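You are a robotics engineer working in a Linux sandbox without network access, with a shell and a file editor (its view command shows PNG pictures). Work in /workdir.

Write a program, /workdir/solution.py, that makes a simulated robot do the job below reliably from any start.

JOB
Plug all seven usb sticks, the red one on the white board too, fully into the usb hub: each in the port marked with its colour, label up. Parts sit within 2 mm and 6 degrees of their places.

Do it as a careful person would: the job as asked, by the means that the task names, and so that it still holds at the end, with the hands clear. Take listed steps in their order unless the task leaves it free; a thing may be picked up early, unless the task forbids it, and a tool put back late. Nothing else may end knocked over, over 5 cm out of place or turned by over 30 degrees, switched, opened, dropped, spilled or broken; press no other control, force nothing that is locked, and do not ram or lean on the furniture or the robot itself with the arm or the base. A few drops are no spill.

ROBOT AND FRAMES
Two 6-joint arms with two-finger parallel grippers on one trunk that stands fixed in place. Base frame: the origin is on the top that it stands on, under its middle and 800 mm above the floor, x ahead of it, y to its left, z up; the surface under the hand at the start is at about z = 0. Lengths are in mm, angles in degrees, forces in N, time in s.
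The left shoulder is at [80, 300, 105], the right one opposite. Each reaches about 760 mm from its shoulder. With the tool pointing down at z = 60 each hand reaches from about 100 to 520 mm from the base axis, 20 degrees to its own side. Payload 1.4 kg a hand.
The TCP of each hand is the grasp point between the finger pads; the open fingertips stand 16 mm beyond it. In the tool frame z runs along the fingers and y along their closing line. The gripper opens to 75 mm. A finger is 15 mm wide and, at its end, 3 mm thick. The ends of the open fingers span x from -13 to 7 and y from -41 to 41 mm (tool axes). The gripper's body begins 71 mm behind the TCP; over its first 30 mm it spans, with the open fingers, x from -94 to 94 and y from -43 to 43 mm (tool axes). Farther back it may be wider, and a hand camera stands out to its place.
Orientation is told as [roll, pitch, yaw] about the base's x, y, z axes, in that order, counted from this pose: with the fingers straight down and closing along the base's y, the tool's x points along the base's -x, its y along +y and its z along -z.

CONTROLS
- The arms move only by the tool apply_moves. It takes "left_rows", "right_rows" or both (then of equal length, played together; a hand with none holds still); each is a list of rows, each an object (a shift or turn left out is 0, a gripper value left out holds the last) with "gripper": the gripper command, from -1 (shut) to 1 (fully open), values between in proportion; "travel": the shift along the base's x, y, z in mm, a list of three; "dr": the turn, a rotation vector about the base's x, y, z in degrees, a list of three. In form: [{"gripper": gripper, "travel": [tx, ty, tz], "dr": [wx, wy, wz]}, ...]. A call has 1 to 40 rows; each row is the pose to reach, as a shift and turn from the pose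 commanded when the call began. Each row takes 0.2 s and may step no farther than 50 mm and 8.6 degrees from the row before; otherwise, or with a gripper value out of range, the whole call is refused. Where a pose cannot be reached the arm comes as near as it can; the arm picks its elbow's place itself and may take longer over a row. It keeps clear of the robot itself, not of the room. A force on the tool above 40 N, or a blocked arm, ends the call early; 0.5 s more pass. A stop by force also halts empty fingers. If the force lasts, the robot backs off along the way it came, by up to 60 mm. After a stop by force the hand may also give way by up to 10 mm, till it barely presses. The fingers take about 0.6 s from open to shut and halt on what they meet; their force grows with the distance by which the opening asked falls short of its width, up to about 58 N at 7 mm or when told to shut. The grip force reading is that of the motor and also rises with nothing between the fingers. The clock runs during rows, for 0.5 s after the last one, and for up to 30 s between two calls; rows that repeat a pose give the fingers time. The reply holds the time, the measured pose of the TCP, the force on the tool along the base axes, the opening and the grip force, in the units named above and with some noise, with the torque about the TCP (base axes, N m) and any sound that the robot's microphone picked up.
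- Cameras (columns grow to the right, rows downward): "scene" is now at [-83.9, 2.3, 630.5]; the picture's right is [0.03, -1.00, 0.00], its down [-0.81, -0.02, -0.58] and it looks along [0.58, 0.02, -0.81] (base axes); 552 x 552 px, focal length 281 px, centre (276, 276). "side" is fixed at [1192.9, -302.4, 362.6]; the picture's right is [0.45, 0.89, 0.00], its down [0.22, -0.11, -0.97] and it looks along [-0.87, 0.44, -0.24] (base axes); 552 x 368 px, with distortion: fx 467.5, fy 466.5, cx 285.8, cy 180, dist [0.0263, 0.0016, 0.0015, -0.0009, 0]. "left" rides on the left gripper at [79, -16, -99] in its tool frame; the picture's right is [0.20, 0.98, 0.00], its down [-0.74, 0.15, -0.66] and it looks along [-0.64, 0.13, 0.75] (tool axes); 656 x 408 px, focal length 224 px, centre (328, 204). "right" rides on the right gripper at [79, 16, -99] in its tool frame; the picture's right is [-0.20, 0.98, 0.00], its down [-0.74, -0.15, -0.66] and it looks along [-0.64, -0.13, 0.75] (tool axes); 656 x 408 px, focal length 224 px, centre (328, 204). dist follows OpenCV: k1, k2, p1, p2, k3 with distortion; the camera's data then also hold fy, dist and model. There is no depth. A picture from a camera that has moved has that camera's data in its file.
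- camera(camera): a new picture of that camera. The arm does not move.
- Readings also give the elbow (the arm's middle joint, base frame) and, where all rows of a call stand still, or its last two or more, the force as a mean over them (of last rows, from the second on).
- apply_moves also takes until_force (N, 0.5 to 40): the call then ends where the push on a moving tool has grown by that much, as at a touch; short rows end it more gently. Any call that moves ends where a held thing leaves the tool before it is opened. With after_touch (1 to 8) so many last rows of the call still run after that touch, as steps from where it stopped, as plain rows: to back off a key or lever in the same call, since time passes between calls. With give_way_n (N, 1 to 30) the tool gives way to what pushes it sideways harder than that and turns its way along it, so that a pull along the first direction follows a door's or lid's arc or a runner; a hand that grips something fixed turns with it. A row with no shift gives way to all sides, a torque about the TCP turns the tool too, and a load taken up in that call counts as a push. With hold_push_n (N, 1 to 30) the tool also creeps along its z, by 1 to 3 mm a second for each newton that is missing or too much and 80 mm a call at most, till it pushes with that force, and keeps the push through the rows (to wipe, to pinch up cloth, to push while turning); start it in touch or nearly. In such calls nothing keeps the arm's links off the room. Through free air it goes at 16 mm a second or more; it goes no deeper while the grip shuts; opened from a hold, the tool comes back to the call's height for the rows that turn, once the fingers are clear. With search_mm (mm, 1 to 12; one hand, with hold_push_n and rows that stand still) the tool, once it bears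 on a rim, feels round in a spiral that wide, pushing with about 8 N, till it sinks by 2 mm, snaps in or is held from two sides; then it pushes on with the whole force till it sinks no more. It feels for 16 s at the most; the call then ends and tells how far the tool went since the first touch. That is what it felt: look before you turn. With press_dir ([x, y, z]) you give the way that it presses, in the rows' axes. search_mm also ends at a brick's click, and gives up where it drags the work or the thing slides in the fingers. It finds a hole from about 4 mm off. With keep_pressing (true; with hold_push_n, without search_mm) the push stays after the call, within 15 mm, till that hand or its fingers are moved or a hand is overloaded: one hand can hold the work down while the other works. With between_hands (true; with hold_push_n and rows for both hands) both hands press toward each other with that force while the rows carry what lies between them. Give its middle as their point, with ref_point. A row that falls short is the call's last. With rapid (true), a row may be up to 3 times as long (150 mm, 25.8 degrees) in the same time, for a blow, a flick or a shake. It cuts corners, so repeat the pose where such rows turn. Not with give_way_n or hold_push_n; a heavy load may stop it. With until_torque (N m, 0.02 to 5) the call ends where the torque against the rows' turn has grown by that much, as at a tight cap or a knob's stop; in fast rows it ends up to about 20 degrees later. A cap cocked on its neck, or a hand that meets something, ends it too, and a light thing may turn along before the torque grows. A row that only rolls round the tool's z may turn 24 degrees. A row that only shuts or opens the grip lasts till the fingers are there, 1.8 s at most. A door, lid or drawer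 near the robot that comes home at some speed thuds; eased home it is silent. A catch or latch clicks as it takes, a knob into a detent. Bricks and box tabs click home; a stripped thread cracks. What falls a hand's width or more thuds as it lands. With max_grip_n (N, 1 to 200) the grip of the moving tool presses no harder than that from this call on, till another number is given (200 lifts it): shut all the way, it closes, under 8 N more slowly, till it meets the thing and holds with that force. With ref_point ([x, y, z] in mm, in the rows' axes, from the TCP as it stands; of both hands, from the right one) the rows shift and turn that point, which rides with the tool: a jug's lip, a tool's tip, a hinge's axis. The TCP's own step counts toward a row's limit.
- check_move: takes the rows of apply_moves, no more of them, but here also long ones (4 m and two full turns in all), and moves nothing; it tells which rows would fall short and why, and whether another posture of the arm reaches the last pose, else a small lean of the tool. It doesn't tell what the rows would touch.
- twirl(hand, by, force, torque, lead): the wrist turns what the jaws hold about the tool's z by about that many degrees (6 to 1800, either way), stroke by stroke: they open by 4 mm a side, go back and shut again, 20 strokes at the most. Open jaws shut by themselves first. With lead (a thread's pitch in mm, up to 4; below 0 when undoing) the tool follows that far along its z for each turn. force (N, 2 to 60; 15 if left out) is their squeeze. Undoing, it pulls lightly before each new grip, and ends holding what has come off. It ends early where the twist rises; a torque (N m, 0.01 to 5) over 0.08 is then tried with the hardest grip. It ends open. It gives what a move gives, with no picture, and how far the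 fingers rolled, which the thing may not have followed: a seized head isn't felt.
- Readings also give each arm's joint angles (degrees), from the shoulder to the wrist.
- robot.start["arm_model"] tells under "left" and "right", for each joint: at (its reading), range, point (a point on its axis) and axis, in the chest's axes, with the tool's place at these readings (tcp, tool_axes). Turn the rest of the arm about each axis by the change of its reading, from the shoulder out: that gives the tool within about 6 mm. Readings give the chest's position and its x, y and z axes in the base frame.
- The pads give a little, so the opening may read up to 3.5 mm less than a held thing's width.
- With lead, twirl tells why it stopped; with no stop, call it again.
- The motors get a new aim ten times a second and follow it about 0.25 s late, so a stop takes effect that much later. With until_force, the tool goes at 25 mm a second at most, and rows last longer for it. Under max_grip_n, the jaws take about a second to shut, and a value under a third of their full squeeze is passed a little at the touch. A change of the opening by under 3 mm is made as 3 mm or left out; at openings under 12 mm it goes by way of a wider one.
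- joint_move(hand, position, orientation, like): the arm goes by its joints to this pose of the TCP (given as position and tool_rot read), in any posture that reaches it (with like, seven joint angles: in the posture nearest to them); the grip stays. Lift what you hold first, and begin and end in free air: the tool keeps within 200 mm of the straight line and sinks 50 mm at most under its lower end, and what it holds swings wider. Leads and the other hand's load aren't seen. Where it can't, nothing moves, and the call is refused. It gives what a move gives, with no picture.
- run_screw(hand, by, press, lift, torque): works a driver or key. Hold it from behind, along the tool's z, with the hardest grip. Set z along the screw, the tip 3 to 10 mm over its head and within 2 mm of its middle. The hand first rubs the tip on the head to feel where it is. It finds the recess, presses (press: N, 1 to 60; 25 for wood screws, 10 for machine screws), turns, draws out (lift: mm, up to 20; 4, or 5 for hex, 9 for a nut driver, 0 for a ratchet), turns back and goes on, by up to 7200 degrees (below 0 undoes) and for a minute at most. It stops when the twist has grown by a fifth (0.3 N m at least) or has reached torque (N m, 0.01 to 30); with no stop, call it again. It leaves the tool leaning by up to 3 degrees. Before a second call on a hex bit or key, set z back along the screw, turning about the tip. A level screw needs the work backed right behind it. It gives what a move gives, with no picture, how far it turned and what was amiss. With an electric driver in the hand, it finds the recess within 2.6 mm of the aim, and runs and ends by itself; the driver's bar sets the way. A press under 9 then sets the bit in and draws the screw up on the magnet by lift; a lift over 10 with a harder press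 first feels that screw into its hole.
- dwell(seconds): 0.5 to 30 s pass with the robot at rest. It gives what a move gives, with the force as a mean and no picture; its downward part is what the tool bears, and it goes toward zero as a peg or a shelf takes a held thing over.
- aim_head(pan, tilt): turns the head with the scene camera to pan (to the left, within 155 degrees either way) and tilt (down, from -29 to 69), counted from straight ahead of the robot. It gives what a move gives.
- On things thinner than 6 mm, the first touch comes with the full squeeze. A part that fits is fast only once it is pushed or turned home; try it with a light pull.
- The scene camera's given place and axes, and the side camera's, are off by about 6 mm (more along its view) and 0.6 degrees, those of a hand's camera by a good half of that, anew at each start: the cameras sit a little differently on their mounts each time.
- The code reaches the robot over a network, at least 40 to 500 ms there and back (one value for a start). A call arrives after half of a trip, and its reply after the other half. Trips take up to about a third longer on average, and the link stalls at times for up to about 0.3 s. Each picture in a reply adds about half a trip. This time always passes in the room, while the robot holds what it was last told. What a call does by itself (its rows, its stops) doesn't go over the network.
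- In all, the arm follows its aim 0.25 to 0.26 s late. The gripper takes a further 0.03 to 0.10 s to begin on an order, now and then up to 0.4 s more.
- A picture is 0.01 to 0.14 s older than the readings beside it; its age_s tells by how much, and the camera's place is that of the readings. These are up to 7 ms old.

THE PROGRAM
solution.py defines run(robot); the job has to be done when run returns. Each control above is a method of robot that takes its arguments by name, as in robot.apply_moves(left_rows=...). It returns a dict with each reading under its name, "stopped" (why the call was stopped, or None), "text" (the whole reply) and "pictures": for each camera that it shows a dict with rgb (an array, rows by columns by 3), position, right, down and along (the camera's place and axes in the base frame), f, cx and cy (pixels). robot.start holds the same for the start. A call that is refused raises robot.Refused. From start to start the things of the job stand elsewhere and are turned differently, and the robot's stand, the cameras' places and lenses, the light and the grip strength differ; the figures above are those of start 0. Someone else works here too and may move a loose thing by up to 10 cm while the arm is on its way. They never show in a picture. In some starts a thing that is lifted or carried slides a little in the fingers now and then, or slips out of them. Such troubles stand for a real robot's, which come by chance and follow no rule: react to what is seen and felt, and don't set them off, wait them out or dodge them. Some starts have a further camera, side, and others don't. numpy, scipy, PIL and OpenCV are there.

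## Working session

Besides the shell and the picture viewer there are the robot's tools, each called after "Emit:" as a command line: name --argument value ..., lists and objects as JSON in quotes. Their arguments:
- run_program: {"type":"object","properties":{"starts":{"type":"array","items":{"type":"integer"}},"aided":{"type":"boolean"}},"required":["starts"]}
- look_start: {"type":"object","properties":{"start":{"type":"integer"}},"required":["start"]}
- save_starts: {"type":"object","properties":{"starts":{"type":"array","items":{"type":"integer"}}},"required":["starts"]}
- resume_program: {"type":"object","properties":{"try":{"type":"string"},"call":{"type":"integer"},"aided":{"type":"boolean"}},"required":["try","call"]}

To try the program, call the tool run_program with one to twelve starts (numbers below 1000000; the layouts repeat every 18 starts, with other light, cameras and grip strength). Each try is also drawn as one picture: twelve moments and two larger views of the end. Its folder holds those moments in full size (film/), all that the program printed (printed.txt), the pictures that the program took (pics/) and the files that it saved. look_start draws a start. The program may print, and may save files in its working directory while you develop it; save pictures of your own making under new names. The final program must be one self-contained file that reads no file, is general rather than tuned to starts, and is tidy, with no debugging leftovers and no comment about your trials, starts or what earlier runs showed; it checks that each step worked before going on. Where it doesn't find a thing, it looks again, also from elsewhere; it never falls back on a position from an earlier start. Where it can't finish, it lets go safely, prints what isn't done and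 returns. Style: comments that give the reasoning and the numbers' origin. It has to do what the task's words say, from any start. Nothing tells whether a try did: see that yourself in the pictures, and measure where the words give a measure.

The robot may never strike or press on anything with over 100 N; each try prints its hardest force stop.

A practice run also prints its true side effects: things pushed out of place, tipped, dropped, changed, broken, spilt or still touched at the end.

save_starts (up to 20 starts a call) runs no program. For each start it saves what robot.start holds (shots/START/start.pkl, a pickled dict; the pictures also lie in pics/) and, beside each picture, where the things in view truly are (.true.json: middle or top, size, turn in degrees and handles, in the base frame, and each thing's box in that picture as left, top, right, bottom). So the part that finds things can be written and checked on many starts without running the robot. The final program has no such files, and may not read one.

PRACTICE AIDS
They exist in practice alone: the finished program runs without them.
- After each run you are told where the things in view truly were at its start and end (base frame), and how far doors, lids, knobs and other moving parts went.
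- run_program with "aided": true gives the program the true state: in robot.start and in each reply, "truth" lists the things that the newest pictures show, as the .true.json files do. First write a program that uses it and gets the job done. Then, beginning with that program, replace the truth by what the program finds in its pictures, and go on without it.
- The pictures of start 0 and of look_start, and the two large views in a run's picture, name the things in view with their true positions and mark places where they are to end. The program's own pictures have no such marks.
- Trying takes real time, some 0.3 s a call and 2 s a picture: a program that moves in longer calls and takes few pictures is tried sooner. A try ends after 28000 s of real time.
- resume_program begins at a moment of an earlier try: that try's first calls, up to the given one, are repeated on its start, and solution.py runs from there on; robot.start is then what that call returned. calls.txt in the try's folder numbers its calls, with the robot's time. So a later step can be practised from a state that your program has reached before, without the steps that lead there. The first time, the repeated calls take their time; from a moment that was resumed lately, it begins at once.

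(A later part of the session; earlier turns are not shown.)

```bash
cd /workdir && cat dev/p2.py
```

```text
# ---------------------------------------------------------------------------- pictures

BLUR = 0.6  # px; the width of an edge in a sharp picture
HUE_GAIN = 2.2


def camera_pose(picture):
    T = frame(picture["position"])
    axes = np.c_[picture["right"], picture["down"], picture["along"]]
    T[:3, :3] = Rotation.from_matrix(axes).as_matrix()
    return T


class View:
    """A picture, the pose of its camera and the pixels that the gripper covers."""

    def __init__(self, picture, pose):
        self.rgb = np.asarray(picture["rgb"], np.float32)
        self.f = picture["f"]
        self.centre = np.array([picture["cx"], picture["cy"]]) - 0.5
        self.pose = pose
        self.hidden = np.zeros(self.rgb.shape[:2], np.uint8)

    def project(self, T, points):
        """Pixels of points in a frame whose pose in the camera's frame is T."""
        q = carry(T, points)
        return q[..., :2] / np.maximum(q[..., 2:], 5.0) * self.f + self.centre

    def pixels(self, points):
        return self.project(inv(self.pose), points)

    def rays(self, box):
        u, v = np.meshgrid(np.arange(box[0], box[2]), np.arange(box[1], box[3]))
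        return np.stack([(u - self.centre[0]) / self.f, (v - self.centre[1]) / self.f,
                         np.ones(u.shape)], -1)

    def box_round(self, uv, margin=0):
        """The box round some pixels, cut to the picture, or None if little of it is left."""
        low = np.maximum(np.floor(uv.min(0)) - margin, 0).astype(int)
        high = np.minimum(np.ceil(uv.max(0)) + margin + 1, self.hidden.shape[::-1]).astype(int)
        return (*low, *high) if (high - low).min() > 4 else None

    def hide(self, T, corners, margin):
        hull = outline_of(self.project(T, corners))
        cv2.fillConvexPoly(self.hidden, hull, 1)
        cv2.polylines(self.hidden, [hull], True, 1, 2 * margin)

    def flatten(self, z, x_range, y_range, step, blind=()):
        """The picture laid onto a level plane (rows along x), and where that is valid.

        blind holds the corners of things that are to be left out.
        """
        x, y = np.meshgrid(np.arange(*x_range, step), np.arange(*y_range, step), indexing="ij")
        uv = self.pixels(np.stack([x, y, np.full(x.shape, z)], -1)).astype(np.float32)
        valid = 1 - self.hidden
        for corners in blind:
            cv2.fillConvexPoly(valid, outline_of(self.pixels(corners)), 0)
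        image = cv2.remap(self.rgb, uv, None, cv2.INTER_LINEAR, borderMode=cv2.BORDER_REPLICATE)
        return image, cv2.remap(valid, uv, None, cv2.INTER_NEAREST) > 0


def outline_of(uv):
    return cv2.convexHull(np.round(uv).astype(np.int32))


def cut(image, box):
    return image[box[1]:box[3], box[0]:box[2]]


def on_plane(T, rays, axis, level):
    """Where rays meet a plane of the frame whose pose in the camera's frame is T."""
    back = inv(T)
    d = rays @ back[:3, :3].T
    reach = (level - back[axis, 3]) / np.where(np.abs(d[..., axis]) < 1e-4, 1e-4, d[..., axis])
    return back[:3, 3] + d * np.abs(reach)[..., None]


def cover(distance, blur):
    """How much of each pixel a shape covers, given the signed distance from its outline."""
    slope = np.hypot(*np.gradient(distance))
    return ndtr(-distance / (np.maximum(slope, 1e-3) * blur))


def band(x, half, blur):
    return ndtr((half - x) / blur) - ndtr((-half - x) / blur)


def rounded_box(x, y, half_x, half_y, radius):
    qx, qy = np.abs(x) - half_x + radius, np.abs(y) - half_y + radius
    return np.hypot(np.maximum(qx, 0), np.maximum(qy, 0)) + np.minimum(np.maximum(qx, qy), 0) - radius


def high_pass(image, mask, sigma):
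    """The image less its local mean over the mask: shading and soft shadows drop out."""
    weight = mask.astype(np.float32)[..., None]
    sums = cv2.GaussianBlur(np.dstack([image * weight, weight]), (0, 0), sigma)
    return (image - sums[..., :-1] / (sums[..., -1:] + 1e-6)) * weight


def contrast(image, mask, sigma):
    """Local colour ratios, which are the same in light and in shade; hue counts more than brightness."""
    logs = np.log(np.asarray(image, np.float32) + 25)
    return high_pass(HUE_GAIN * logs - (HUE_GAIN - 1) * logs.mean(-1, keepdims=True), mask, sigma)


def likeness(image, mask, template, weights):
    """How like the template each place of the image is: 1 for the same, 0 for unrelated.

    Unlike a correlation, this also asks for the right strength of contrast. A place that is
    mostly hidden scores low.
    """
    energy = (template ** 2).sum(-1) * weights
    product = cv2.matchTemplate(image, template * weights[..., None], cv2.TM_CCORR)
    energies = cv2.matchTemplate(np.dstack([(image ** 2).sum(-1), mask.astype(np.float32)]),
                                 np.dstack([weights, energy]), cv2.TM_CCORR)
    return 2 * product / np.maximum(energies, 1.5 * energy.sum() + 1e-3)


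def match_layers(patches, T, spread, prior, rounds):
    """Moves the pose T until drawn layers explain the picture's patches best.

    A patch is (pixel colours, draw), where draw(T) gives one column per layer. The layers'
    colours are solved anew at each step, so light and colour cast do not matter. spread
    (mm, degrees) says how far T may be from the pose prior. Returns the pose, its information
    matrix, and each patch's layer colours and misfit.
    """
    stiffness = np.diag(1 / np.asarray(spread, float) ** 2)
    weights = [np.ones((len(colours), 1)) for colours, _ in patches]
    for _ in range(rounds):
        information, pull, results = np.zeros((6, 6)), np.zeros(6), []
        for k, (colours, draw) in enumerate(patches):
            layers = draw(T)
            for _ in range(2):
                weighted = layers * weights[k]
                solver = np.linalg.solve(weighted.T @ layers + 1e-3 * np.eye(layers.shape[1]), weighted.T)
                paint = solver @ colours
                rest = colours - layers @ paint
                size = np.sqrt((rest ** 2).mean(1, keepdims=True))
                noise = 1.5 * np.median(size) + 0.02 * colours.std(0).mean() + 0.3
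                weights[k] = 1 / (1 + (size / (3 * noise)) ** 2)
            J = []
            for step in 0.02 * np.eye(6):
                change = (draw(T @ nudge(step)) - layers) @ paint / 0.02
                J.append((change - layers @ (solver @ change)).ravel())
            J = np.array(J)
            # Neighbouring pixels and the three channels err together: count one in 30.
            trusted = J * np.repeat(weights[k][:, 0], 3) / (30 * noise ** 2)
            information += trusted @ J.T
            pull += trusted @ rest.ravel()
            results.append((paint, np.sqrt((rest ** 2).mean() / (colours.var(0).mean() + 1e-6))))
        step = np.linalg.solve(information + stiffness, pull - stiffness @ offset(inv(prior) @ T))
        T = T @ nudge(step)
        if np.abs(step).max() < 0.02:
            break
    return T, information, results


# ---------------------------------------------------------------------------- the hub

class Mark:
    """A printed rectangle with a white rim on the hub's front (normal 0) or top (normal 2)."""

    def __init__(self, centre, normal, half, rim, tint, text):
        self.centre, self.normal, self.half = np.array(centre, float), normal, np.array(half)
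        self.rim, self.tint, self.text = rim, np.array(tint), text

    def local(self, T, rays):
        hit = on_plane(T, rays, self.normal, self.centre[self.normal]) - self.centre
        return hit[..., 1], hit[..., 2 - self.normal]

    def layers(self, T, rays):
        a, b = self.local(T, rays)
        blur_a, blur_b = (np.hypot(*np.gradient(c)) * BLUR for c in (a, b))
        shapes = [band(a, ha, blur_a) * band(b, hb, blur_b) for ha, hb in (self.half, self.half - self.rim)]
        return np.stack([np.ones(a.shape), *shapes, a / 20], -1)

    def window(self, view, T):
        """Box, rays and mask of the pixels round the rim; None if they are mostly unseen."""
        corners = np.zeros((4, 3))
        corners[:, [1, 2 - self.normal]] = np.array([(1, 1), (1, -1), (-1, -1), (-1, 1)]) * (self.half + 1.9)
        corners += self.centre
        sight = inv(T)[:3, 3] - self.centre
        facing = sight[self.normal] * (self.normal - 1) / np.linalg.norm(sight)
        uv = view.project(T, corners)
        box = view.box_round(uv)
        if facing < 0.2 or box is None or uv.min() < 0 or (uv >= view.hidden.shape[::-1]).any():
            return None
        rays = view.rays(box)
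        a, b = np.abs(self.local(T, rays))
        mask = (a < self.half[0] + 1.9) & (b < self.half[1] + 1.9)
        mask &= (a > self.half[0] - self.rim - 1.6) | (b > self.text)
        seen = mask & (cut(view.hidden, box) == 0)
        return (box, rays, seen) if seen.sum() > max(40, 0.7 * mask.sum()) else None


def port_y(colour, order):
    return (3 - order.index(colour)) * PORT_PITCH


def hub_marks(order):
    marks = []
    for colour in order:
        y = port_y(colour, order)
        marks += [Mark((-0.1, y, PORT_Z), 0, (7.24, 3.6), 1.45, (0, 0, 0), -1),
                  Mark((0, y, PORT_Z + 14.0), 0, (17.95, 6.16), 1.29, TINT[colour], 3.6),
                  Mark((14.26, y, PORT_Z + 23.15), 2, (18.14, 9.95), 1.7, TINT[colour], 6.0)]
    return marks


def mark_scores(view, T, mark, radius):
    """The correlation of a drawn mark with the picture, for shifts up to radius."""
    window = mark.window(view, T)
    if window is None:
        return None
    box, rays, mask = window
    # The hub's grey is about half as bright as the white rims.
    drawn = mark.layers(T, rays)[..., :3] @ np.array([np.full(3, 0.5), np.full(3, 0.5), mark.tint - 1])
    padded = cv2.copyMakeBorder(view.rgb, *[radius] * 4, cv2.BORDER_REPLICATE)
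    area = cut(padded, np.array(box) + (0, 0, 2 * radius, 2 * radius))
    scores = cv2.matchTemplate(area, drawn.astype(np.float32), cv2.TM_CCOEFF_NORMED,
                               mask=mask.astype(np.float32))
    return np.clip(np.nan_to_num(scores, posinf=0, neginf=0), 0, 1)


def fit_hub(view, T, marks, radius):
    """The hub's pose in the camera's frame, its information matrix and a score, or None.

    T is a guess that is good to radius pixels. The marks first vote for a common shift and
    turn of the picture, then each finds its own place, and last all rims are fitted at once.
    """
    for radius in (radius, 3):
        found = [(mark, scores) for mark in marks for scores in [mark_scores(view, T, mark, radius)]
                 if scores is not None]
        if len(found) < 4:
            return None
        centres = np.array([mark.centre for mark, _ in found])
        uv = view.project(T, centres)
        across = (uv - uv.mean(0))[:, ::-1] * (-1, 1)
        widened = [cv2.dilate(scores, np.ones((5, 5))) ** 3 for _, scores in found]
        best = (-1.0, None)
        for twist in np.linspace(-1, 1, 9) * radius / 400:
            for zoom in np.linspace(-1, 1, 5) * radius / 400:
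                shifts = twist * across + zoom * (uv - uv.mean(0))
                votes = sum(cv2.warpAffine(w, np.c_[np.eye(2), -shift], w.shape) for w, shift in zip(widened, shifts))
                if votes.max() > best[0]:
                    best = (votes.max(), shifts + cv2.minMaxLoc(votes)[3])
        good, places, score = [], [], 0.0
        for k, ((_, scores), expected) in enumerate(zip(found, best[1])):
            v, u = np.indices(scores.shape)
            _, peak, _, at = cv2.minMaxLoc(scores * (np.hypot(u - expected[0], v - expected[1]) < 4.5))
            if peak > 0.6:
                good.append(k)
                places.append(uv[k] + at - radius)
                score += max(0.0, peak - 0.75)
        if len(good) < 4:
            return None
        middle = frame(centres[good].mean(0))

        def misses(x):
            moved = T @ middle @ nudge(x) @ inv(middle)
            return np.r_[(view.project(moved, centres[good]) - places).ravel(), x / (10, 10, 10, 2, 2, 2)]

        T = T @ middle @ nudge(least_squares(misses, np.zeros(6), loss="soft_l1").x) @ inv(middle)
    patches = []
    for k in good:
        window = found[k][0].window(view, T)
        if window is not None:
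            box, rays, mask = window
            patches.append((cut(view.rgb, box)[mask], lambda P, m=found[k][0], r=rays, s=mask: m.layers(P, r)[s]))
    for _ in range(2):
        if len(patches) < 4:
            return None
        T, information, results = match_layers(patches, T, (10, 10, 10, 2, 2, 2), T, 4)
        patches = [patch for patch, (_, misfit) in zip(patches, results) if misfit < 0.5]
    return (T, information, score) if len(patches) >= 4 else None


def find_hub(view):
    """The hub's rough pose and the order of its colours from a far picture, or None.

    The picture is laid onto the plane of the hub's top. There the hub is a row of seven
    labels, each of another colour, in front of a grey strip that serves to cancel the light.
    """
    step, corner = 2.0, np.array([60, -450])
    image, _ = view.flatten(HUB_SIZE[2], (corner[0], 560), (corner[1], 450), step)
    mean = np.log(cv2.blur(image, (13, 7)) + 5)
    contrast = mean - np.roll(cv2.blur(mean, (15, 1)), -10, 0)
    # White letters cover 0.2 to 0.5 of a label, and the hub's grey is 0.66 of white.
    tints = np.array([TINT[c] for c in COLOURS], np.float32)[:, None, None]
    scores = np.max([np.exp(-((contrast - np.log((white + (1 - white) * tints) / 0.66)) ** 2).sum(-1) / 0.2)
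                     for white in (0.2, 0.35, 0.5)], 0)
    size = scores.shape[:0:-1]
    best = (0.75, None)
    for yaw in np.arange(-15, 16):
        shifts = np.outer((3 - np.arange(7)) * PORT_PITCH / step, frame(yaw=yaw)[1::-1, 1])
        slots = np.array([[cv2.warpAffine(score, np.c_[np.eye(2), -shift], size) for score in scores]
                          for shift in shifts])
        u, v = cv2.minMaxLoc(slots.max(0).sum(0) + slots.max(1).sum(0))[3]
        chosen = linear_sum_assignment(-slots[:, :, v, u])
        score = slots[:, :, v, u][chosen].mean()
        if score > best[0]:
            pose = frame((*(corner + step * np.array([v, u])), 0), yaw=yaw) @ frame((-14.26, 0, 0))
            best = (score, (pose, tuple(COLOURS[k] for k in chosen[1])))
    return best[1]
```

```bash
cd /workdir && cat dev/p3.py
```

```text
# ---------------------------------------------------------------------------- the sticks

def arc(x, y, half_x, half_y, first, last):
    angles = np.radians(np.linspace(first, last, 9))
    return np.c_[x + half_x * np.cos(angles), y + half_y * np.sin(angles)]


# The pen strokes of the white stick's label, in the stick's frame. That stick has the table's
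# colour, so its lettering is most of what there is to see.
LETTERS = (arc(-9.75, 0, 2.25, 2.1, -130, 130), arc(-15.15, 0, 2.3, 2.1, 0, 360),
           np.r_[[(-19.05, 2.1), (-19.05, -2.1)], arc(-20.5, -0.9, 1.9, 1.2, 270, 90), [(-19.05, 0.3)]],
           np.array([(-24.0, -2.1), (-25.55, 0.3), (-25.55, 2.1), (-25.55, 0.3), (-27.1, -2.1)]))
STROKES = np.concatenate([np.stack([line[:-1], line[1:]], 1) for line in LETTERS])


def paper_of(colour):
    return np.array((1, 0.97, 0.75) if colour == "red" else (1, 1, 1))


def stick_corners(margin=0.0):
    return np.array([(x, y, z) for x in (-BODY_LENGTH - margin, PLUG_LENGTH + margin)
                     for y in (-BODY_HALF_WIDTH - margin, BODY_HALF_WIDTH + margin)
                     for z in (-BODY_HALF_HEIGHT, BODY_HALF_HEIGHT)])


def stick_at(middle, yaw):
    return frame(middle, yaw=yaw) @ frame((-STICK_MIDDLE, 0, 0))


def middle_of(S):
    return carry(S, (STICK_MIDDLE, 0, 0))


class StickDrawing:
    """How much of each pixel the parts of a stick cover, for its pose T in the camera's frame."""

    def __init__(self, T, rays, colour, blur):
        self.level = on_plane(T, rays, 2, 0)
        self.rise = on_plane(T, rays, 2, 1) - self.level
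        self.colour, self.blur = colour, blur
        top, low = BODY_HALF_HEIGHT, PLUG_HALF_HEIGHT
        top_edge, plug_top = self.body_edge(top), self.plug_edge(low)
        upper = np.minimum(top_edge, self.body_edge(low))
        whole = np.minimum(upper, np.minimum(self.body_edge(-0.6), self.body_edge(-3.3)))
        plug = np.minimum(plug_top, np.minimum(self.plug_edge(0), self.plug_edge(-low)))
        self.outline = np.minimum(whole, plug)
        # The body's upper half hides the plug, and the plug hides the body's lower half.
        upper, plug = cover(upper, blur), cover(plug, blur)
        self.plug, self.plug_top = plug * (1 - upper), cover(plug_top, blur) * (1 - upper)
        self.body = upper + (cover(whole, blur) - upper) * (1 - plug)
        self.ground = 1 - self.body - self.plug
        self.top = cover(top_edge + 0.1, blur)
        # The picture's blur in mm, along and across the stick.
        self.smear = [blur * np.median(np.hypot(*np.gradient(c[::2, ::2]))) / 2 for c in self.at(0)]
        x, y = self.at(low)
        self.windows = self.spot(x - 7.4, np.abs(y) - 3.0, 0.85, 0.93) * (1 - upper)
        self.x, self.y = x, y = self.at(top)
        self.hole = self.spot(x + 39.35, y - 3.0, 1.0, 1.0)
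        self.unknown, self.text = np.zeros(x.shape, bool), np.zeros(x.shape)
        if colour == "red":
            # Its label is a blank pad, 1.1 mm thick.
            pad = [rounded_box(a + 8.1, b, 7.75, 6.9, 1.0) for a, b in ((x, y), self.at(top + 1.1))]
            self.label = cover(np.minimum(*pad), blur)
            return
        self.label = cover(rounded_box(x - LABEL_X, y, 13.3, 6.8, 1.2), blur)
        self.text = 0.4 * self.spot(x - LABEL_X, y, 9.7, 2.6)
        if colour != "white":
            self.unknown = rounded_box(x - LABEL_X, y, 11.5, 4.8, 2.0) < 0
        elif np.mean(self.smear) < 1.3:
            self.text = 0.85 * self.lettering()

    def at(self, z):
        return np.moveaxis((self.level + self.rise * z)[..., :2], -1, 0)

    def body_edge(self, z):
        x, y = self.at(z)
        half = BODY_LENGTH / 2
        return rounded_box(x + half, y, half, BODY_HALF_WIDTH, np.where(x < -half, 7.8, 2.4))

    def plug_edge(self, z):
        x, y = self.at(z)
        return rounded_box(x - PLUG_LENGTH / 2 + 1, y, PLUG_LENGTH / 2 + 1, PLUG_HALF_WIDTH, 0.3)

    def spot(self, x, y, half_x, half_y):
        """A rectangle that may be smaller than the blur."""
        return band(x, half_x, self.smear[0]) * band(y, half_y, self.smear[1])

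    def lettering(self):
        smear = np.mean(self.smear)
        near = rounded_box(self.x - LABEL_X, self.y, 10.5, 2.7, 0) < 3 * smear
        points = np.c_[self.x[near], self.y[near]][:, None] - STROKES[:, 0]
        way = STROKES[:, 1] - STROKES[:, 0]
        share = np.clip((points * way).sum(-1) / (way ** 2).sum(-1), 0, 1)
        ink = np.zeros(near.shape)
        ink[near] = band(np.linalg.norm(points - share[..., None] * way, axis=-1).min(1), 0.45, smear)
        return ink

    def layers(self):
        """The stick's parts, with shading that changes round its sides and on the ground by them."""
        u, v = (self.x - STICK_MIDDLE) / 30, self.y / 15
        sides = self.body - self.top
        shadow = self.ground * np.exp(-np.maximum(self.outline, 0) / 2)
        return np.stack([self.top, self.top * u, self.label, self.text, self.hole, self.plug, self.plug_top,
                         self.windows, *(part * k for part in (sides, shadow) for k in (1, u, v))], -1)

    def template(self, sigma, ground=0.85):
        """The stick's usual contrast on a grey ground (a label's brightness is 1), and weights.

        The metal plug may mirror a lamp or the dark room, so it counts for little.
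        """
        tint = np.array(TINT[self.colour])
        shadow = 0.3 * np.exp(-np.maximum(self.outline, 0) / 2.5)
        image = (0.6 * self.body + 0.4 * self.top - 0.7 * self.hole)[..., None] * tint
        image += self.label[..., None] * (paper_of(self.colour) - tint)
        greys = ground * self.ground * (1 - shadow) - self.text + 0.6 * self.plug - 0.5 * self.windows
        weights = (self.outline < 4) * np.where(self.at(0)[0] < -0.5, 1, 0.15 if self.colour == "white" else 1)
        return (contrast(170 * np.maximum(image + greys[..., None], 0), np.ones(weights.shape), sigma),
                weights.astype(np.float32))


def spot_sticks(view, colour, centre, reach, blind):
    """The likeliest poses of a stick within reach mm of centre and level with it.

    The picture is laid onto the plane of the stick's top, where only the heading is open.
    """
    camera = view.pose[:3, 3] - centre
    step = float(np.clip(np.linalg.norm(camera) / view.f * 1.3, 1.5, 2.6))
    half = int(38 / step)
    x_range, y_range = (centre[k] + np.array([-1, 1]) * (reach + half * step) for k in (0, 1))
    image, valid = view.flatten(centre[2] + BODY_HALF_HEIGHT, x_range, y_range, step, blind)
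    if valid.mean() < 0.05:
        return []
    image = contrast(image, valid, 7 / step)
    grid = np.arange(-half, half + 1) * step
    rays = np.dstack([*np.meshgrid(grid, grid, indexing="ij"), np.full((len(grid),) * 2, BODY_HALF_HEIGHT)]) - camera
    yaws = np.arange(0, 360, 15)
    scores = [likeness(image, valid, *StickDrawing(stick_at(-camera, yaw), rays, colour, 0.9).template(7 / step))
              for yaw in yaws]
    scores, best = np.max(scores, 0), yaws[np.argmax(scores, 0)]
    rows, columns = np.nonzero((scores == cv2.dilate(scores, np.ones((half, half)))) & (scores > 0.3))
    peaks = sorted(zip(rows, columns), key=lambda at: -scores[at])[:3]
    return [stick_at(centre + (i * step - reach, j * step - reach, 0), best[i, j]) for i, j in peaks]


def match_stick(view, T, colour, radius, ground=0.85):
    """The best likeness of a drawn stick within radius pixels of T, and the pose there."""
    box = view.box_round(view.project(T, stick_corners(9)))
    if box is None or T[2, 3] < 40:
        return 0.0, T
    drawing = StickDrawing(T, view.rays(box), colour, 0.9)
    sigma = min(5 * view.f / T[2, 3], 6)
    wide = np.array(box) + (0, 0, 2 * radius, 2 * radius)
    image, valid = (cut(cv2.copyMakeBorder(a, *[radius] * 4, cv2.BORDER_CONSTANT), wide)
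                    for a in (view.rgb, 1 - view.hidden))
    image = contrast(cv2.GaussianBlur(image, (0, 0), 0.6), valid, sigma)
    scores = likeness(image, valid, *drawing.template(sigma, ground))
    _, score, _, at = cv2.minMaxLoc(scores)
    return score, frame((*((np.array(at) - radius) / view.f * T[2, 3]), 0)) @ T


def fit_stick(view, T, colour, spread, prior=None):
    """Fits a stick whose pose T is good to about two pixels, first in a blurred picture.

    Returns the pose in the camera's frame, its information matrix and the misfit, or None if
    too little of the stick is in sight.
    """
    prior = T if prior is None else prior
    for blur in (1.6, 0.9):
        box = view.box_round(view.project(T, stick_corners(6)))
        if box is None:
            return None
        rays = view.rays(box)
        drawing = StickDrawing(T, rays, colour, blur)
        mask = (drawing.outline < 1.5 + blur) & ~drawing.unknown
        seen = mask & (cut(view.hidden, box) == 0)
        if seen.sum() < max(60, 0.4 * mask.sum()):
            return None
        image = cv2.GaussianBlur(view.rgb, (0, 0), np.sqrt(blur ** 2 - BLUR ** 2))
        patch = (high_pass(cut(image, box), seen, 2 + blur)[seen],
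                 lambda P: high_pass(StickDrawing(P, rays, colour, blur).layers(), seen, 2 + blur)[seen])
        T, information, [(_, misfit)] = match_layers([patch], T, spread, prior, 6)
    return T, information, misfit


def colour_of(view, T, guess):
    """The colour of the stick at T, from the hue of its body against that of its label."""
    box = view.box_round(view.project(T, stick_corners(4)))
    drawing = StickDrawing(T, view.rays(box), guess, 1.0)
    seen = (drawing.outline < 2) & ~drawing.unknown & (cut(view.hidden, box) == 0)
    layers = np.stack([drawing.top - drawing.label, drawing.label, drawing.body - drawing.top, drawing.text,
                       drawing.plug, drawing.ground], -1)[seen]
    body, label = np.linalg.solve(layers.T @ layers + 0.01 * np.eye(6), layers.T @ cut(view.rgb, box)[seen])[:2]
    # The share of red, green and blue light that the body swallows; blur thins all three alike.
    swallowed = 1 - body / np.maximum(label / paper_of(guess), 1)
    if np.linalg.norm(swallowed) < 0.4:
        return "white"
    usual = {colour: 1 - np.array(tint) for colour, tint in TINT.items() if colour != "white"}
    return max(usual, key=lambda colour: usual[colour] @ swallowed / np.linalg.norm(usual[colour]))


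def find_sticks(view, colour, centre, reach, blind=()):
    """Likeness and rough pose of the things round centre that look like this stick, best first."""
    found = []
    for S in spot_sticks(view, colour, np.array(centre, float), reach, blind):
        guesses = [inv(view.pose) @ stick_at(middle_of(S), heading(S) + turn) for turn in (-6, 0, 6, 174, 180, 186)]
        score, T = max((match_stick(view, T, colour, 4) for T in guesses), key=lambda match: match[0])
        if score > 0.4:
            found.append((score - 0.25 * (colour_of(view, T, colour) != colour), view.pose @ T))
    return sorted(found, key=lambda entry: -entry[0])
```

```bash
cd /workdir && cat dev/p4.py
```

```text
# ---------------------------------------------------------------------------- the arms

# What is unknown about an arm, as mean and spread: six joint offsets (degrees), the camera's
# shift (mm) and turn on its mount, and how far shoulder, elbow and wrist bend (degrees per N m).
ERROR_MEAN = np.r_[np.zeros(12), 0.05, 0.4, 1.2]
ERROR_SPREAD = np.r_[np.full(6, 2.5), np.full(3, 3.0), np.full(3, 0.35), 0.1, 0.2, 0.4]
# Friction leaves each joint about this many degrees short of its aim. Shaking the aims by as
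# much frees the joints; with these signs their effects at the fingertips nearly cancel.
SHAKE = np.array([0.17, 0.3, -0.3, 0.4, 0.2, 0.2])
WIGGLE = np.outer((3, -2.2, 1.6, -1.1, 0.6, 0), SHAKE)
# Degrees by which each joint yields to a N m, in its servo and its gears together.
YIELD = np.array([0.74, 0.74, 0.74, 3.5, 3.5, 3.5])
# At this height of the TCP, fingers and stick pass 20 mm over the pins that stand behind the hub.
CARRY_HEIGHT = 92.0


class Trouble(Exception):
    """A step did not work."""


class Hand:
    """One arm. All poses are true ones: readings are corrected by the arm's error model.

    A path is an array of joint readings to aim at, one after the other.
    """

    def __init__(self, robot, side):
        self.robot, self.side = robot, side
        self.outward = 1 if side == "left" else -1
        self.chain = Chain(robot.start["arm_model"][side], np.array(robot.start["chest position"]))
        self.errors = ERROR_MEAN.copy()
        self.read(robot.start)
        self.aim = self.q
        self.mount = inv(self.chain.forward(self.q)[0]) @ camera_pose(robot.start["pictures"][side])
        self.held = None

    def read(self, reply):
        # The pose reading is steadier than the joints' own.
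        reading = tool_frame(reply[self.side + "_position"], *reply[self.side + "_tool_rot"])
        joints = np.array(reply[self.side + "_joint angles"])[self.chain.used]
        self.q = self.chain.solve(reading, joints, margin=-5)[0]
        self.opening = reply[self.side + "_grip_width"]
        self.force = np.array(reply[self.side + "_force"])  # DEV

    def bend(self, q, errors=None):
        errors = self.errors if errors is None else errors
        return errors[:6] + self.chain.weight_torques(q) * np.r_[0, errors[12:15], errors[14], 0]

    def true_pose(self, q, errors=None):
        return self.chain.forward(q + self.bend(q, errors))[0]

    @property
    def pose(self):
        return self.true_pose(self.q)

    def camera_in_tool(self, errors=None):
        return self.mount @ nudge((self.errors if errors is None else errors)[6:12])

    def joints_for(self, T, near=None):
        """The joint readings that bring the tool nearest to T, and the miss."""
        return self.chain.solve(T, self.chain.first_guess(T) if near is None else near, self.bend, margin=2.0)

    def at_station(self, bearing, radius, height, pitch=-5.0, turn=0.0):
        """A tool pose told from the arm's foot; bearing and turn count outward."""
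        return (frame((*self.chain.foot, 0), yaw=self.outward * bearing)
                @ tool_frame((radius, 0, height), 0, pitch, self.outward * turn))

    def look(self):
        view = View(self.robot.camera(camera=self.side)["pictures"][self.side], self.pose @ self.camera_in_tool())
        tool = inv(self.camera_in_tool())
        for part in (*fingers(BLADE, self.opening), *fingers(SHANK, self.opening)):
            view.hide(tool, part, 2)
        # The gripper's body fills the picture behind the fingers' roots.
        view.hide(tool, [(x, y, -62) for x in (10, -94) for y in (-50, 50)], 3)
        return view

    def line(self, T, step=30.0, start=None):
        """The path along a straight line to T, in steps of at most step mm."""
        start = self.aim if start is None else start
        first = self.true_pose(start)
        way = gap(T, first)
        count = int(max(np.linalg.norm(way[:3]) / step, np.linalg.norm(way[3:]) / 7)) + 1
        return self.joints_for(np.array([moved(first, way * k / count) for k in range(1, count + 1)]), start)[0]

    def swing(self, start, end):
        """The path by the joints between two postures, lifted where it would dip."""
        share = np.linspace(0, 1, int(np.abs(end - start).max() / 6) + 2)[1:, None]
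        path = start + share * (end - start)
        poses = self.true_pose(path)
        heights = self.true_pose(np.array([start, end]))[:, 2, 3]
        poses[:, 2, 3] = np.maximum(poses[:, 2, 3], min(heights.max(), CARRY_HEIGHT) * 4 * (share * (1 - share))[:, 0]
                                    + heights.min() * (1 - 2 * share[:, 0]) ** 2)
        return self.joints_for(poses, path)[0]

    def unfolded(self, q):
        """A posture near q at middle reach, from which the arm can swing round freely."""
        T = self.true_pose(q)
        if 200 < np.linalg.norm(T[:2, 3] - self.chain.foot) < 440:
            return q
        bearing = self.outward * self.chain.axes[0, 2] * q[0]
        return np.r_[self.joints_for(self.at_station(bearing, 330, CARRY_HEIGHT + 15))[0][:5], q[5]]

    def route(self, T, then=()):
        """A path over everything on the table to T, or None if the robot cannot follow one.

        The poses in then must also be in reach from there.
        """
        goal, miss = self.joints_for(T)
        if miss > 15:
            return None
        onward = [self.joints_for(P, goal)[0] for P in then]
        now = self.true_pose(self.aim)
        # Close to its own foot the arm cannot rise so high; there it is enough to clear the hub.
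        for height in (CARRY_HEIGHT, HUB_SIZE[2] + 24):
            up = self.line(raised(now, max(0, height - now[2, 3])))
            down = self.line(raised(T, max(0, height - T[2, 3])), start=goal)[::-1]
            stops = [up[-1], self.unfolded(up[-1]), self.unfolded(down[0]), down[0]]
            swings = [self.swing(a, b) for a, b in zip(stops, stops[1:]) if a is not b]
            path = np.vstack([up, up[-1], *swings, down, goal])
            if self.can_follow(np.vstack([path, *onward]), len(onward) + len(down) + 1):
                return path
        return None

    def rows(self, path):
        start, poses = self.chain.forward(self.aim)[0], self.chain.forward(path)[0]
        steps = [gap(T, start) for T in poses]
        return [{"travel": step[:3].tolist(), "dr": step[3:].tolist()} for step in steps]

    def can_follow(self, path, keep=0):
        """Asks the robot whether it reaches all of a path, thinned to 40 rows but for the last keep."""
        head = len(path) - keep
        if len(path) > 40:
            path = np.vstack([path[np.linspace(0, head - 1, 40 - keep).astype(int)], path[head:]])
        return "fall short" not in self.robot.check_move(**{self.side + "_rows": self.rows(path)})["text"]

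    def follow(self, path, opening=None, **options):
        """Plays a path, in rows that keep well within the robot's 50 mm and 8.6 degrees."""
        aims = [self.aim]
        for q in np.atleast_2d(path):
            poses = self.chain.forward(np.linspace(aims[-1], q, 5))[0]
            steps = np.array([gap(b, a) for a, b in zip(poses, poses[1:])])
            effort = max(np.linalg.norm(steps[:, :3], axis=1).max() / 45, np.linalg.norm(steps[:, 3:], axis=1).max() / 7.5)
            aims += list(np.linspace(aims[-1], q, int(4 * effort) + 2)[1:])
        aims = np.array(aims[1:])
        while len(aims):
            rows = self.rows(aims[:40])
            # Rotation vectors are ambiguous near half a turn, so a call ends well before that.
            count = next((k for k, row in enumerate(rows) if np.linalg.norm(row["dr"]) > 110), len(rows))
            if opening is not None:
                rows[0]["gripper"] = float(np.clip(opening / 37.5 - 1, -1, 1))
            reply = self.robot.apply_moves(**{self.side + "_rows": rows[:count]}, **options)
            self.read(reply)
            # After a stop or a row that fell short, the robot counts on from where it is.
            short = "out of reach" in reply["text"]
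            self.aim, aims = self.q if reply["stopped"] or short else aims[count - 1], aims[count:]
            if short or "leant" in reply["text"]: note("   !!", self.side, [l for l in reply["text"].split("\n") if "out of reach" in l or "leant" in l])  # DEV
            if reply["stopped"]:
                raise Trouble(reply["stopped"])

    def travel(self, T, opening=None, then=()):
        path = self.route(T, then)
        if path is None:
            raise Trouble("no way there")
        self.follow(path, opening)

    def settle(self, T, step=15.0, tolerance=1.2):
        """Goes to T through free air and works the joints through their friction."""
        for _ in range(3):
            path = self.line(T, step)
            self.follow(np.vstack([path[:-1], path[-1] + WIGGLE]))
            # What is left is the sag here; further aims are counted from where the arm is.
            self.aim = self.q
            if np.linalg.norm(gap(T, self.pose)[:3]) < tolerance:
                return
        if np.linalg.norm(gap(T, self.pose)[:3]) > 4:
            raise Trouble("the hand does not get to its place")

    def lead(self, q, point, force):
        """How far the aims must lead the joints q to exert a force on a point, the tool staying as it is."""
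        _, points, axes = self.chain.forward(q + self.bend(q))
        return YIELD * (axes * np.cross(point - points, force[..., None, :])).sum(-1) / 1000

    def close(self, limits=(200,)):
        for limit in limits:
            self.follow(self.aim, 0, max_grip_n=limit)

    def open(self, opening):
        self.held = None
        for _ in range(3):
            # The call may be stopped as the stick leaves the fingers.
            with contextlib.suppress(Trouble):
                self.follow(self.aim, opening)
            if self.opening > opening - 5:
                return

    def park(self):
        """Out to the arm's own side, clear of the other arm and of the scene camera's view."""
        T = self.at_station(20, 330, 130)
        if np.linalg.norm(gap(T, self.pose)[:3]) > 30:
            self.travel(T)


def fit_fingers(view, T, opening):
    """The tool's pose in the camera's frame, from the fingertips' outlines; T is good to 6 mm."""
    prior = T
    for blur in (5.0, 2.5, 1.2, 0.8):
        image = cv2.GaussianBlur(view.rgb, (0, 0), np.sqrt(blur ** 2 - BLUR ** 2))
        patches = []
        for blade in fingers(BLADE, opening):
            tip = view.project(T, blade[:4]).mean(0)
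            uv = np.round(tip).astype(int) + np.mgrid[-22:23, -22:15].reshape(2, -1).T

            def inside(P, uv=uv, blade=blade):
                corners = view.project(P, blade)
                corners = corners[cv2.convexHull(corners.astype(np.float32), returnPoints=False)[:, 0]]
                normals = (np.roll(corners, -1, 0) - corners)[:, ::-1] * (-1, 1)
                normals /= np.linalg.norm(normals, axis=1, keepdims=True)
                return (uv @ normals.T - (corners * normals).sum(1)).min(1)

            near = np.abs(inside(T)) < 3 + 2.5 * blur
            a, b = ((uv - tip) / 20).T

            def draw(P, near=near, a=a, b=b, inside=inside):
                free = ndtr(-inside(P) / blur)
                return np.stack([np.ones(len(a)), free, free * a, free * b, free * a * a, free * b * b], -1)[near]

            patches.append((image[uv[near, 1], uv[near, 0]], draw))
        T = match_layers(patches, T, (6, 6, 6, 0.01, 0.01, 0.01), prior, 5)[0]
    return T


class HubSurvey:
    """The hub's pose and both arms' errors, fitted together to what the hand cameras see."""

    def __init__(self, hands, pose, order):
        self.hands, self.order, self.marks = hands, order, hub_marks(order)
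        self.place = np.r_[pose[:2, 3], heading(pose)]
        # The scene camera's own error is about 10 mm and a degree on the table.
        self.mean = np.r_[ERROR_MEAN, ERROR_MEAN, self.place]
        self.spread = np.r_[ERROR_SPREAD, ERROR_SPREAD, 10, 10, 1.0]
        self.sightings = {hand: [] for hand in hands}
        self.fingertips = {}

    @property
    def pose(self):
        return frame((*self.place[:2], 0), yaw=self.place[2])

    @property
    def corners(self):
        return carry(self.pose, [(x, y * HUB_SIZE[1], z) for x in (0, HUB_SIZE[0]) for y in (-0.5, 0.5)
                                 for z in (0, HUB_SIZE[2])])

    def port(self, colour):
        return frame((0, port_y(colour, self.order), PORT_Z))

    def sight(self, hand, view):
        """Fits the hub in a hand's picture and learns from it."""
        guess, known = inv(view.pose) @ self.pose, len(self.sightings[hand])
        # An arm's first guess can be more than a port off, so the neighbouring places compete.
        shifts = [0] if known else np.arange(-3, 4) * 0.7 * PORT_PITCH
        fits = [fit_hub(view, guess @ frame((0, y, 0)), self.marks, 50 if known < 2 else 25) for y in shifts]
        fits = [fit_hub(view, fit[0], self.marks, 8) for fit in sorted(filter(None, fits), key=lambda f: -f[2])[:2]]
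        fit = max(filter(None, fits), key=lambda f: f[2], default=None)
        note("   hub", hand.side, [f and round(f[2], 2) for f in fits], quiet=True)  # DEV
        if fit is None or fit[2] < (0.8 if known else 1.6):
            return
        # The error model itself is good to about 0.5 mm and 0.1 degrees.
        scatter = np.linalg.inv(fit[1] + 1e-3 * np.eye(6)) + np.diag(np.repeat((0.5, 0.1), 3) ** 2)
        self.sightings[hand].append((hand.q, fit[0], np.linalg.cholesky(np.linalg.inv(scatter)).T))
        self.adjust()

    def learn_fingers(self, hand, views):
        """The fingers stay put in the pictures, so in the mean of them all they stand out alone."""
        mean = copy.copy(views[0])
        mean.rgb = np.mean([view.rgb for view in views], 0)
        self.fingertips[hand] = carry(fit_fingers(mean, inv(hand.camera_in_tool()), hand.opening), TIP)
        self.adjust()

    def adjust(self):
        def misses(x):
            hub, out = frame((*x[-3:-1], 0), yaw=x[-1]), [(x - self.mean) / self.spread]
            for hand, errors in zip(self.hands, np.split(x[:-3], 2)):
                camera = hand.camera_in_tool(errors)
                if hand in self.fingertips:
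                    out.append((carry(camera, self.fingertips[hand]) - TIP) / 0.4)
                tools = hand.true_pose(np.reshape([q for q, _, _ in self.sightings[hand]], (-1, 6)), errors)
                out += [weight @ offset(inv(tool @ camera @ T) @ hub)
                        for tool, (_, T, weight) in zip(tools, self.sightings[hand])]
            return np.concatenate(out)

        x = np.r_[self.hands[0].errors, self.hands[1].errors, self.place]
        fit = least_squares(misses, x, x_scale=self.spread, loss="soft_l1", f_scale=4, max_nfev=12, ftol=1e-3)
        (self.hands[0].errors, self.hands[1].errors), self.place = np.split(fit.x[:-3], 2), fit.x[-3:]
        self.cost = fit.cost  # DEV

    def calibrate(self, hand):
        """Looks at the hub with the wrist turned every way, which tells the joints' errors apart."""
        side, views = hand.outward, []
        for x, y, z, roll, pitch, yaw in ((-20, 0, 115, 0, -10, 0), (-20, 0, 95, 0, -25, -35), (-10, -20, 90, 0, -20, 30),
                                          (-10, 0, 95, -20, -5, 0), (-10, 0, 95, 20, -5, -10), (-25, 60, 85, 0, -20, 0),
                                          (-25, -60, 85, 0, -25, -20)):
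            # The middle of the views is 210 mm inward of the arm's foot, or at the hub's end.
            y = np.clip(hand.chain.foot[1] - side * 210 - self.place[1], -130, 130) + side * y
            try:
                hand.travel(self.pose @ tool_frame((x, y, z), side * roll, pitch, side * yaw))
            except Trouble as e:
                note("   cal skipped", hand.side, y, e)  # DEV
                continue
            views.append(hand.look())
            self.sight(hand, views[-1])
        if len(self.sightings[hand]) >= 3:
            self.learn_fingers(hand, views)
        note("cal", hand.side, len(self.sightings[hand]), hand.errors.round(1), self.place.round(1), round(self.cost))  # DEV
        hand.park()
        return hand in self.fingertips
```

```bash
cd /workdir; cat dev/mk.sh dev/rec.py dev/lib.py
```

```text
#!/bin/sh
# usage: mk.sh experiment.py
cd /workdir; cat dev/p[0-4].py dev/rec.py dev/ecal.py "$1" > solution.py; python3 -c "import solution"


class Recorder:
    """dev only: logs every call"""
    def __init__(self, robot):
        self._r = robot; self.start = robot.start; self.Refused = robot.Refused; self.log = [('start', {}, robot.start)]; self.tag = ''; self.last = robot.start; self.notes = []
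    def __getattr__(self, name):
        f = getattr(self._r, name)
        def call(**k):
            o = f(**k); self.log.append((name + ':' + self.tag, k, o))
            if 'left_position' in o: self.last = o
            return o
        return call
    def save(self):
        import pickle; pickle.dump(self.log, open('log.pkl', 'wb')); pickle.dump(self.notes, open('notes.pkl', 'wb'))
np.set_printoptions(suppress=True, linewidth=190)
def rpy(T): return Rotation.from_matrix(T[:3, :3]).as_euler('xyz', degrees=True)
def show(T): return np.r_[T[:3, 3], rpy(T)].round(2)
def showt(T): return show(T @ frame(pitch=180))
import os;os.environ.setdefault('OPENBLAS_NUM_THREADS','1')
import pickle,sys,json,glob,time
for _p in sorted(glob.glob('/workdir/dev/p[0-9].py')):exec(compile(open(_p).read(),_p,'exec'))
np.set_printoptions(suppress=True,linewidth=190)
def rpy(T):return Rotation.from_matrix(T[:3,:3]).as_euler('xyz',degrees=True)
def show(T):return np.r_[T[:3,3],rpy(T)].round(1)
def note(*a,quiet=False):print(*a)
exec(open('/workdir/dev/ov.py').read())
```

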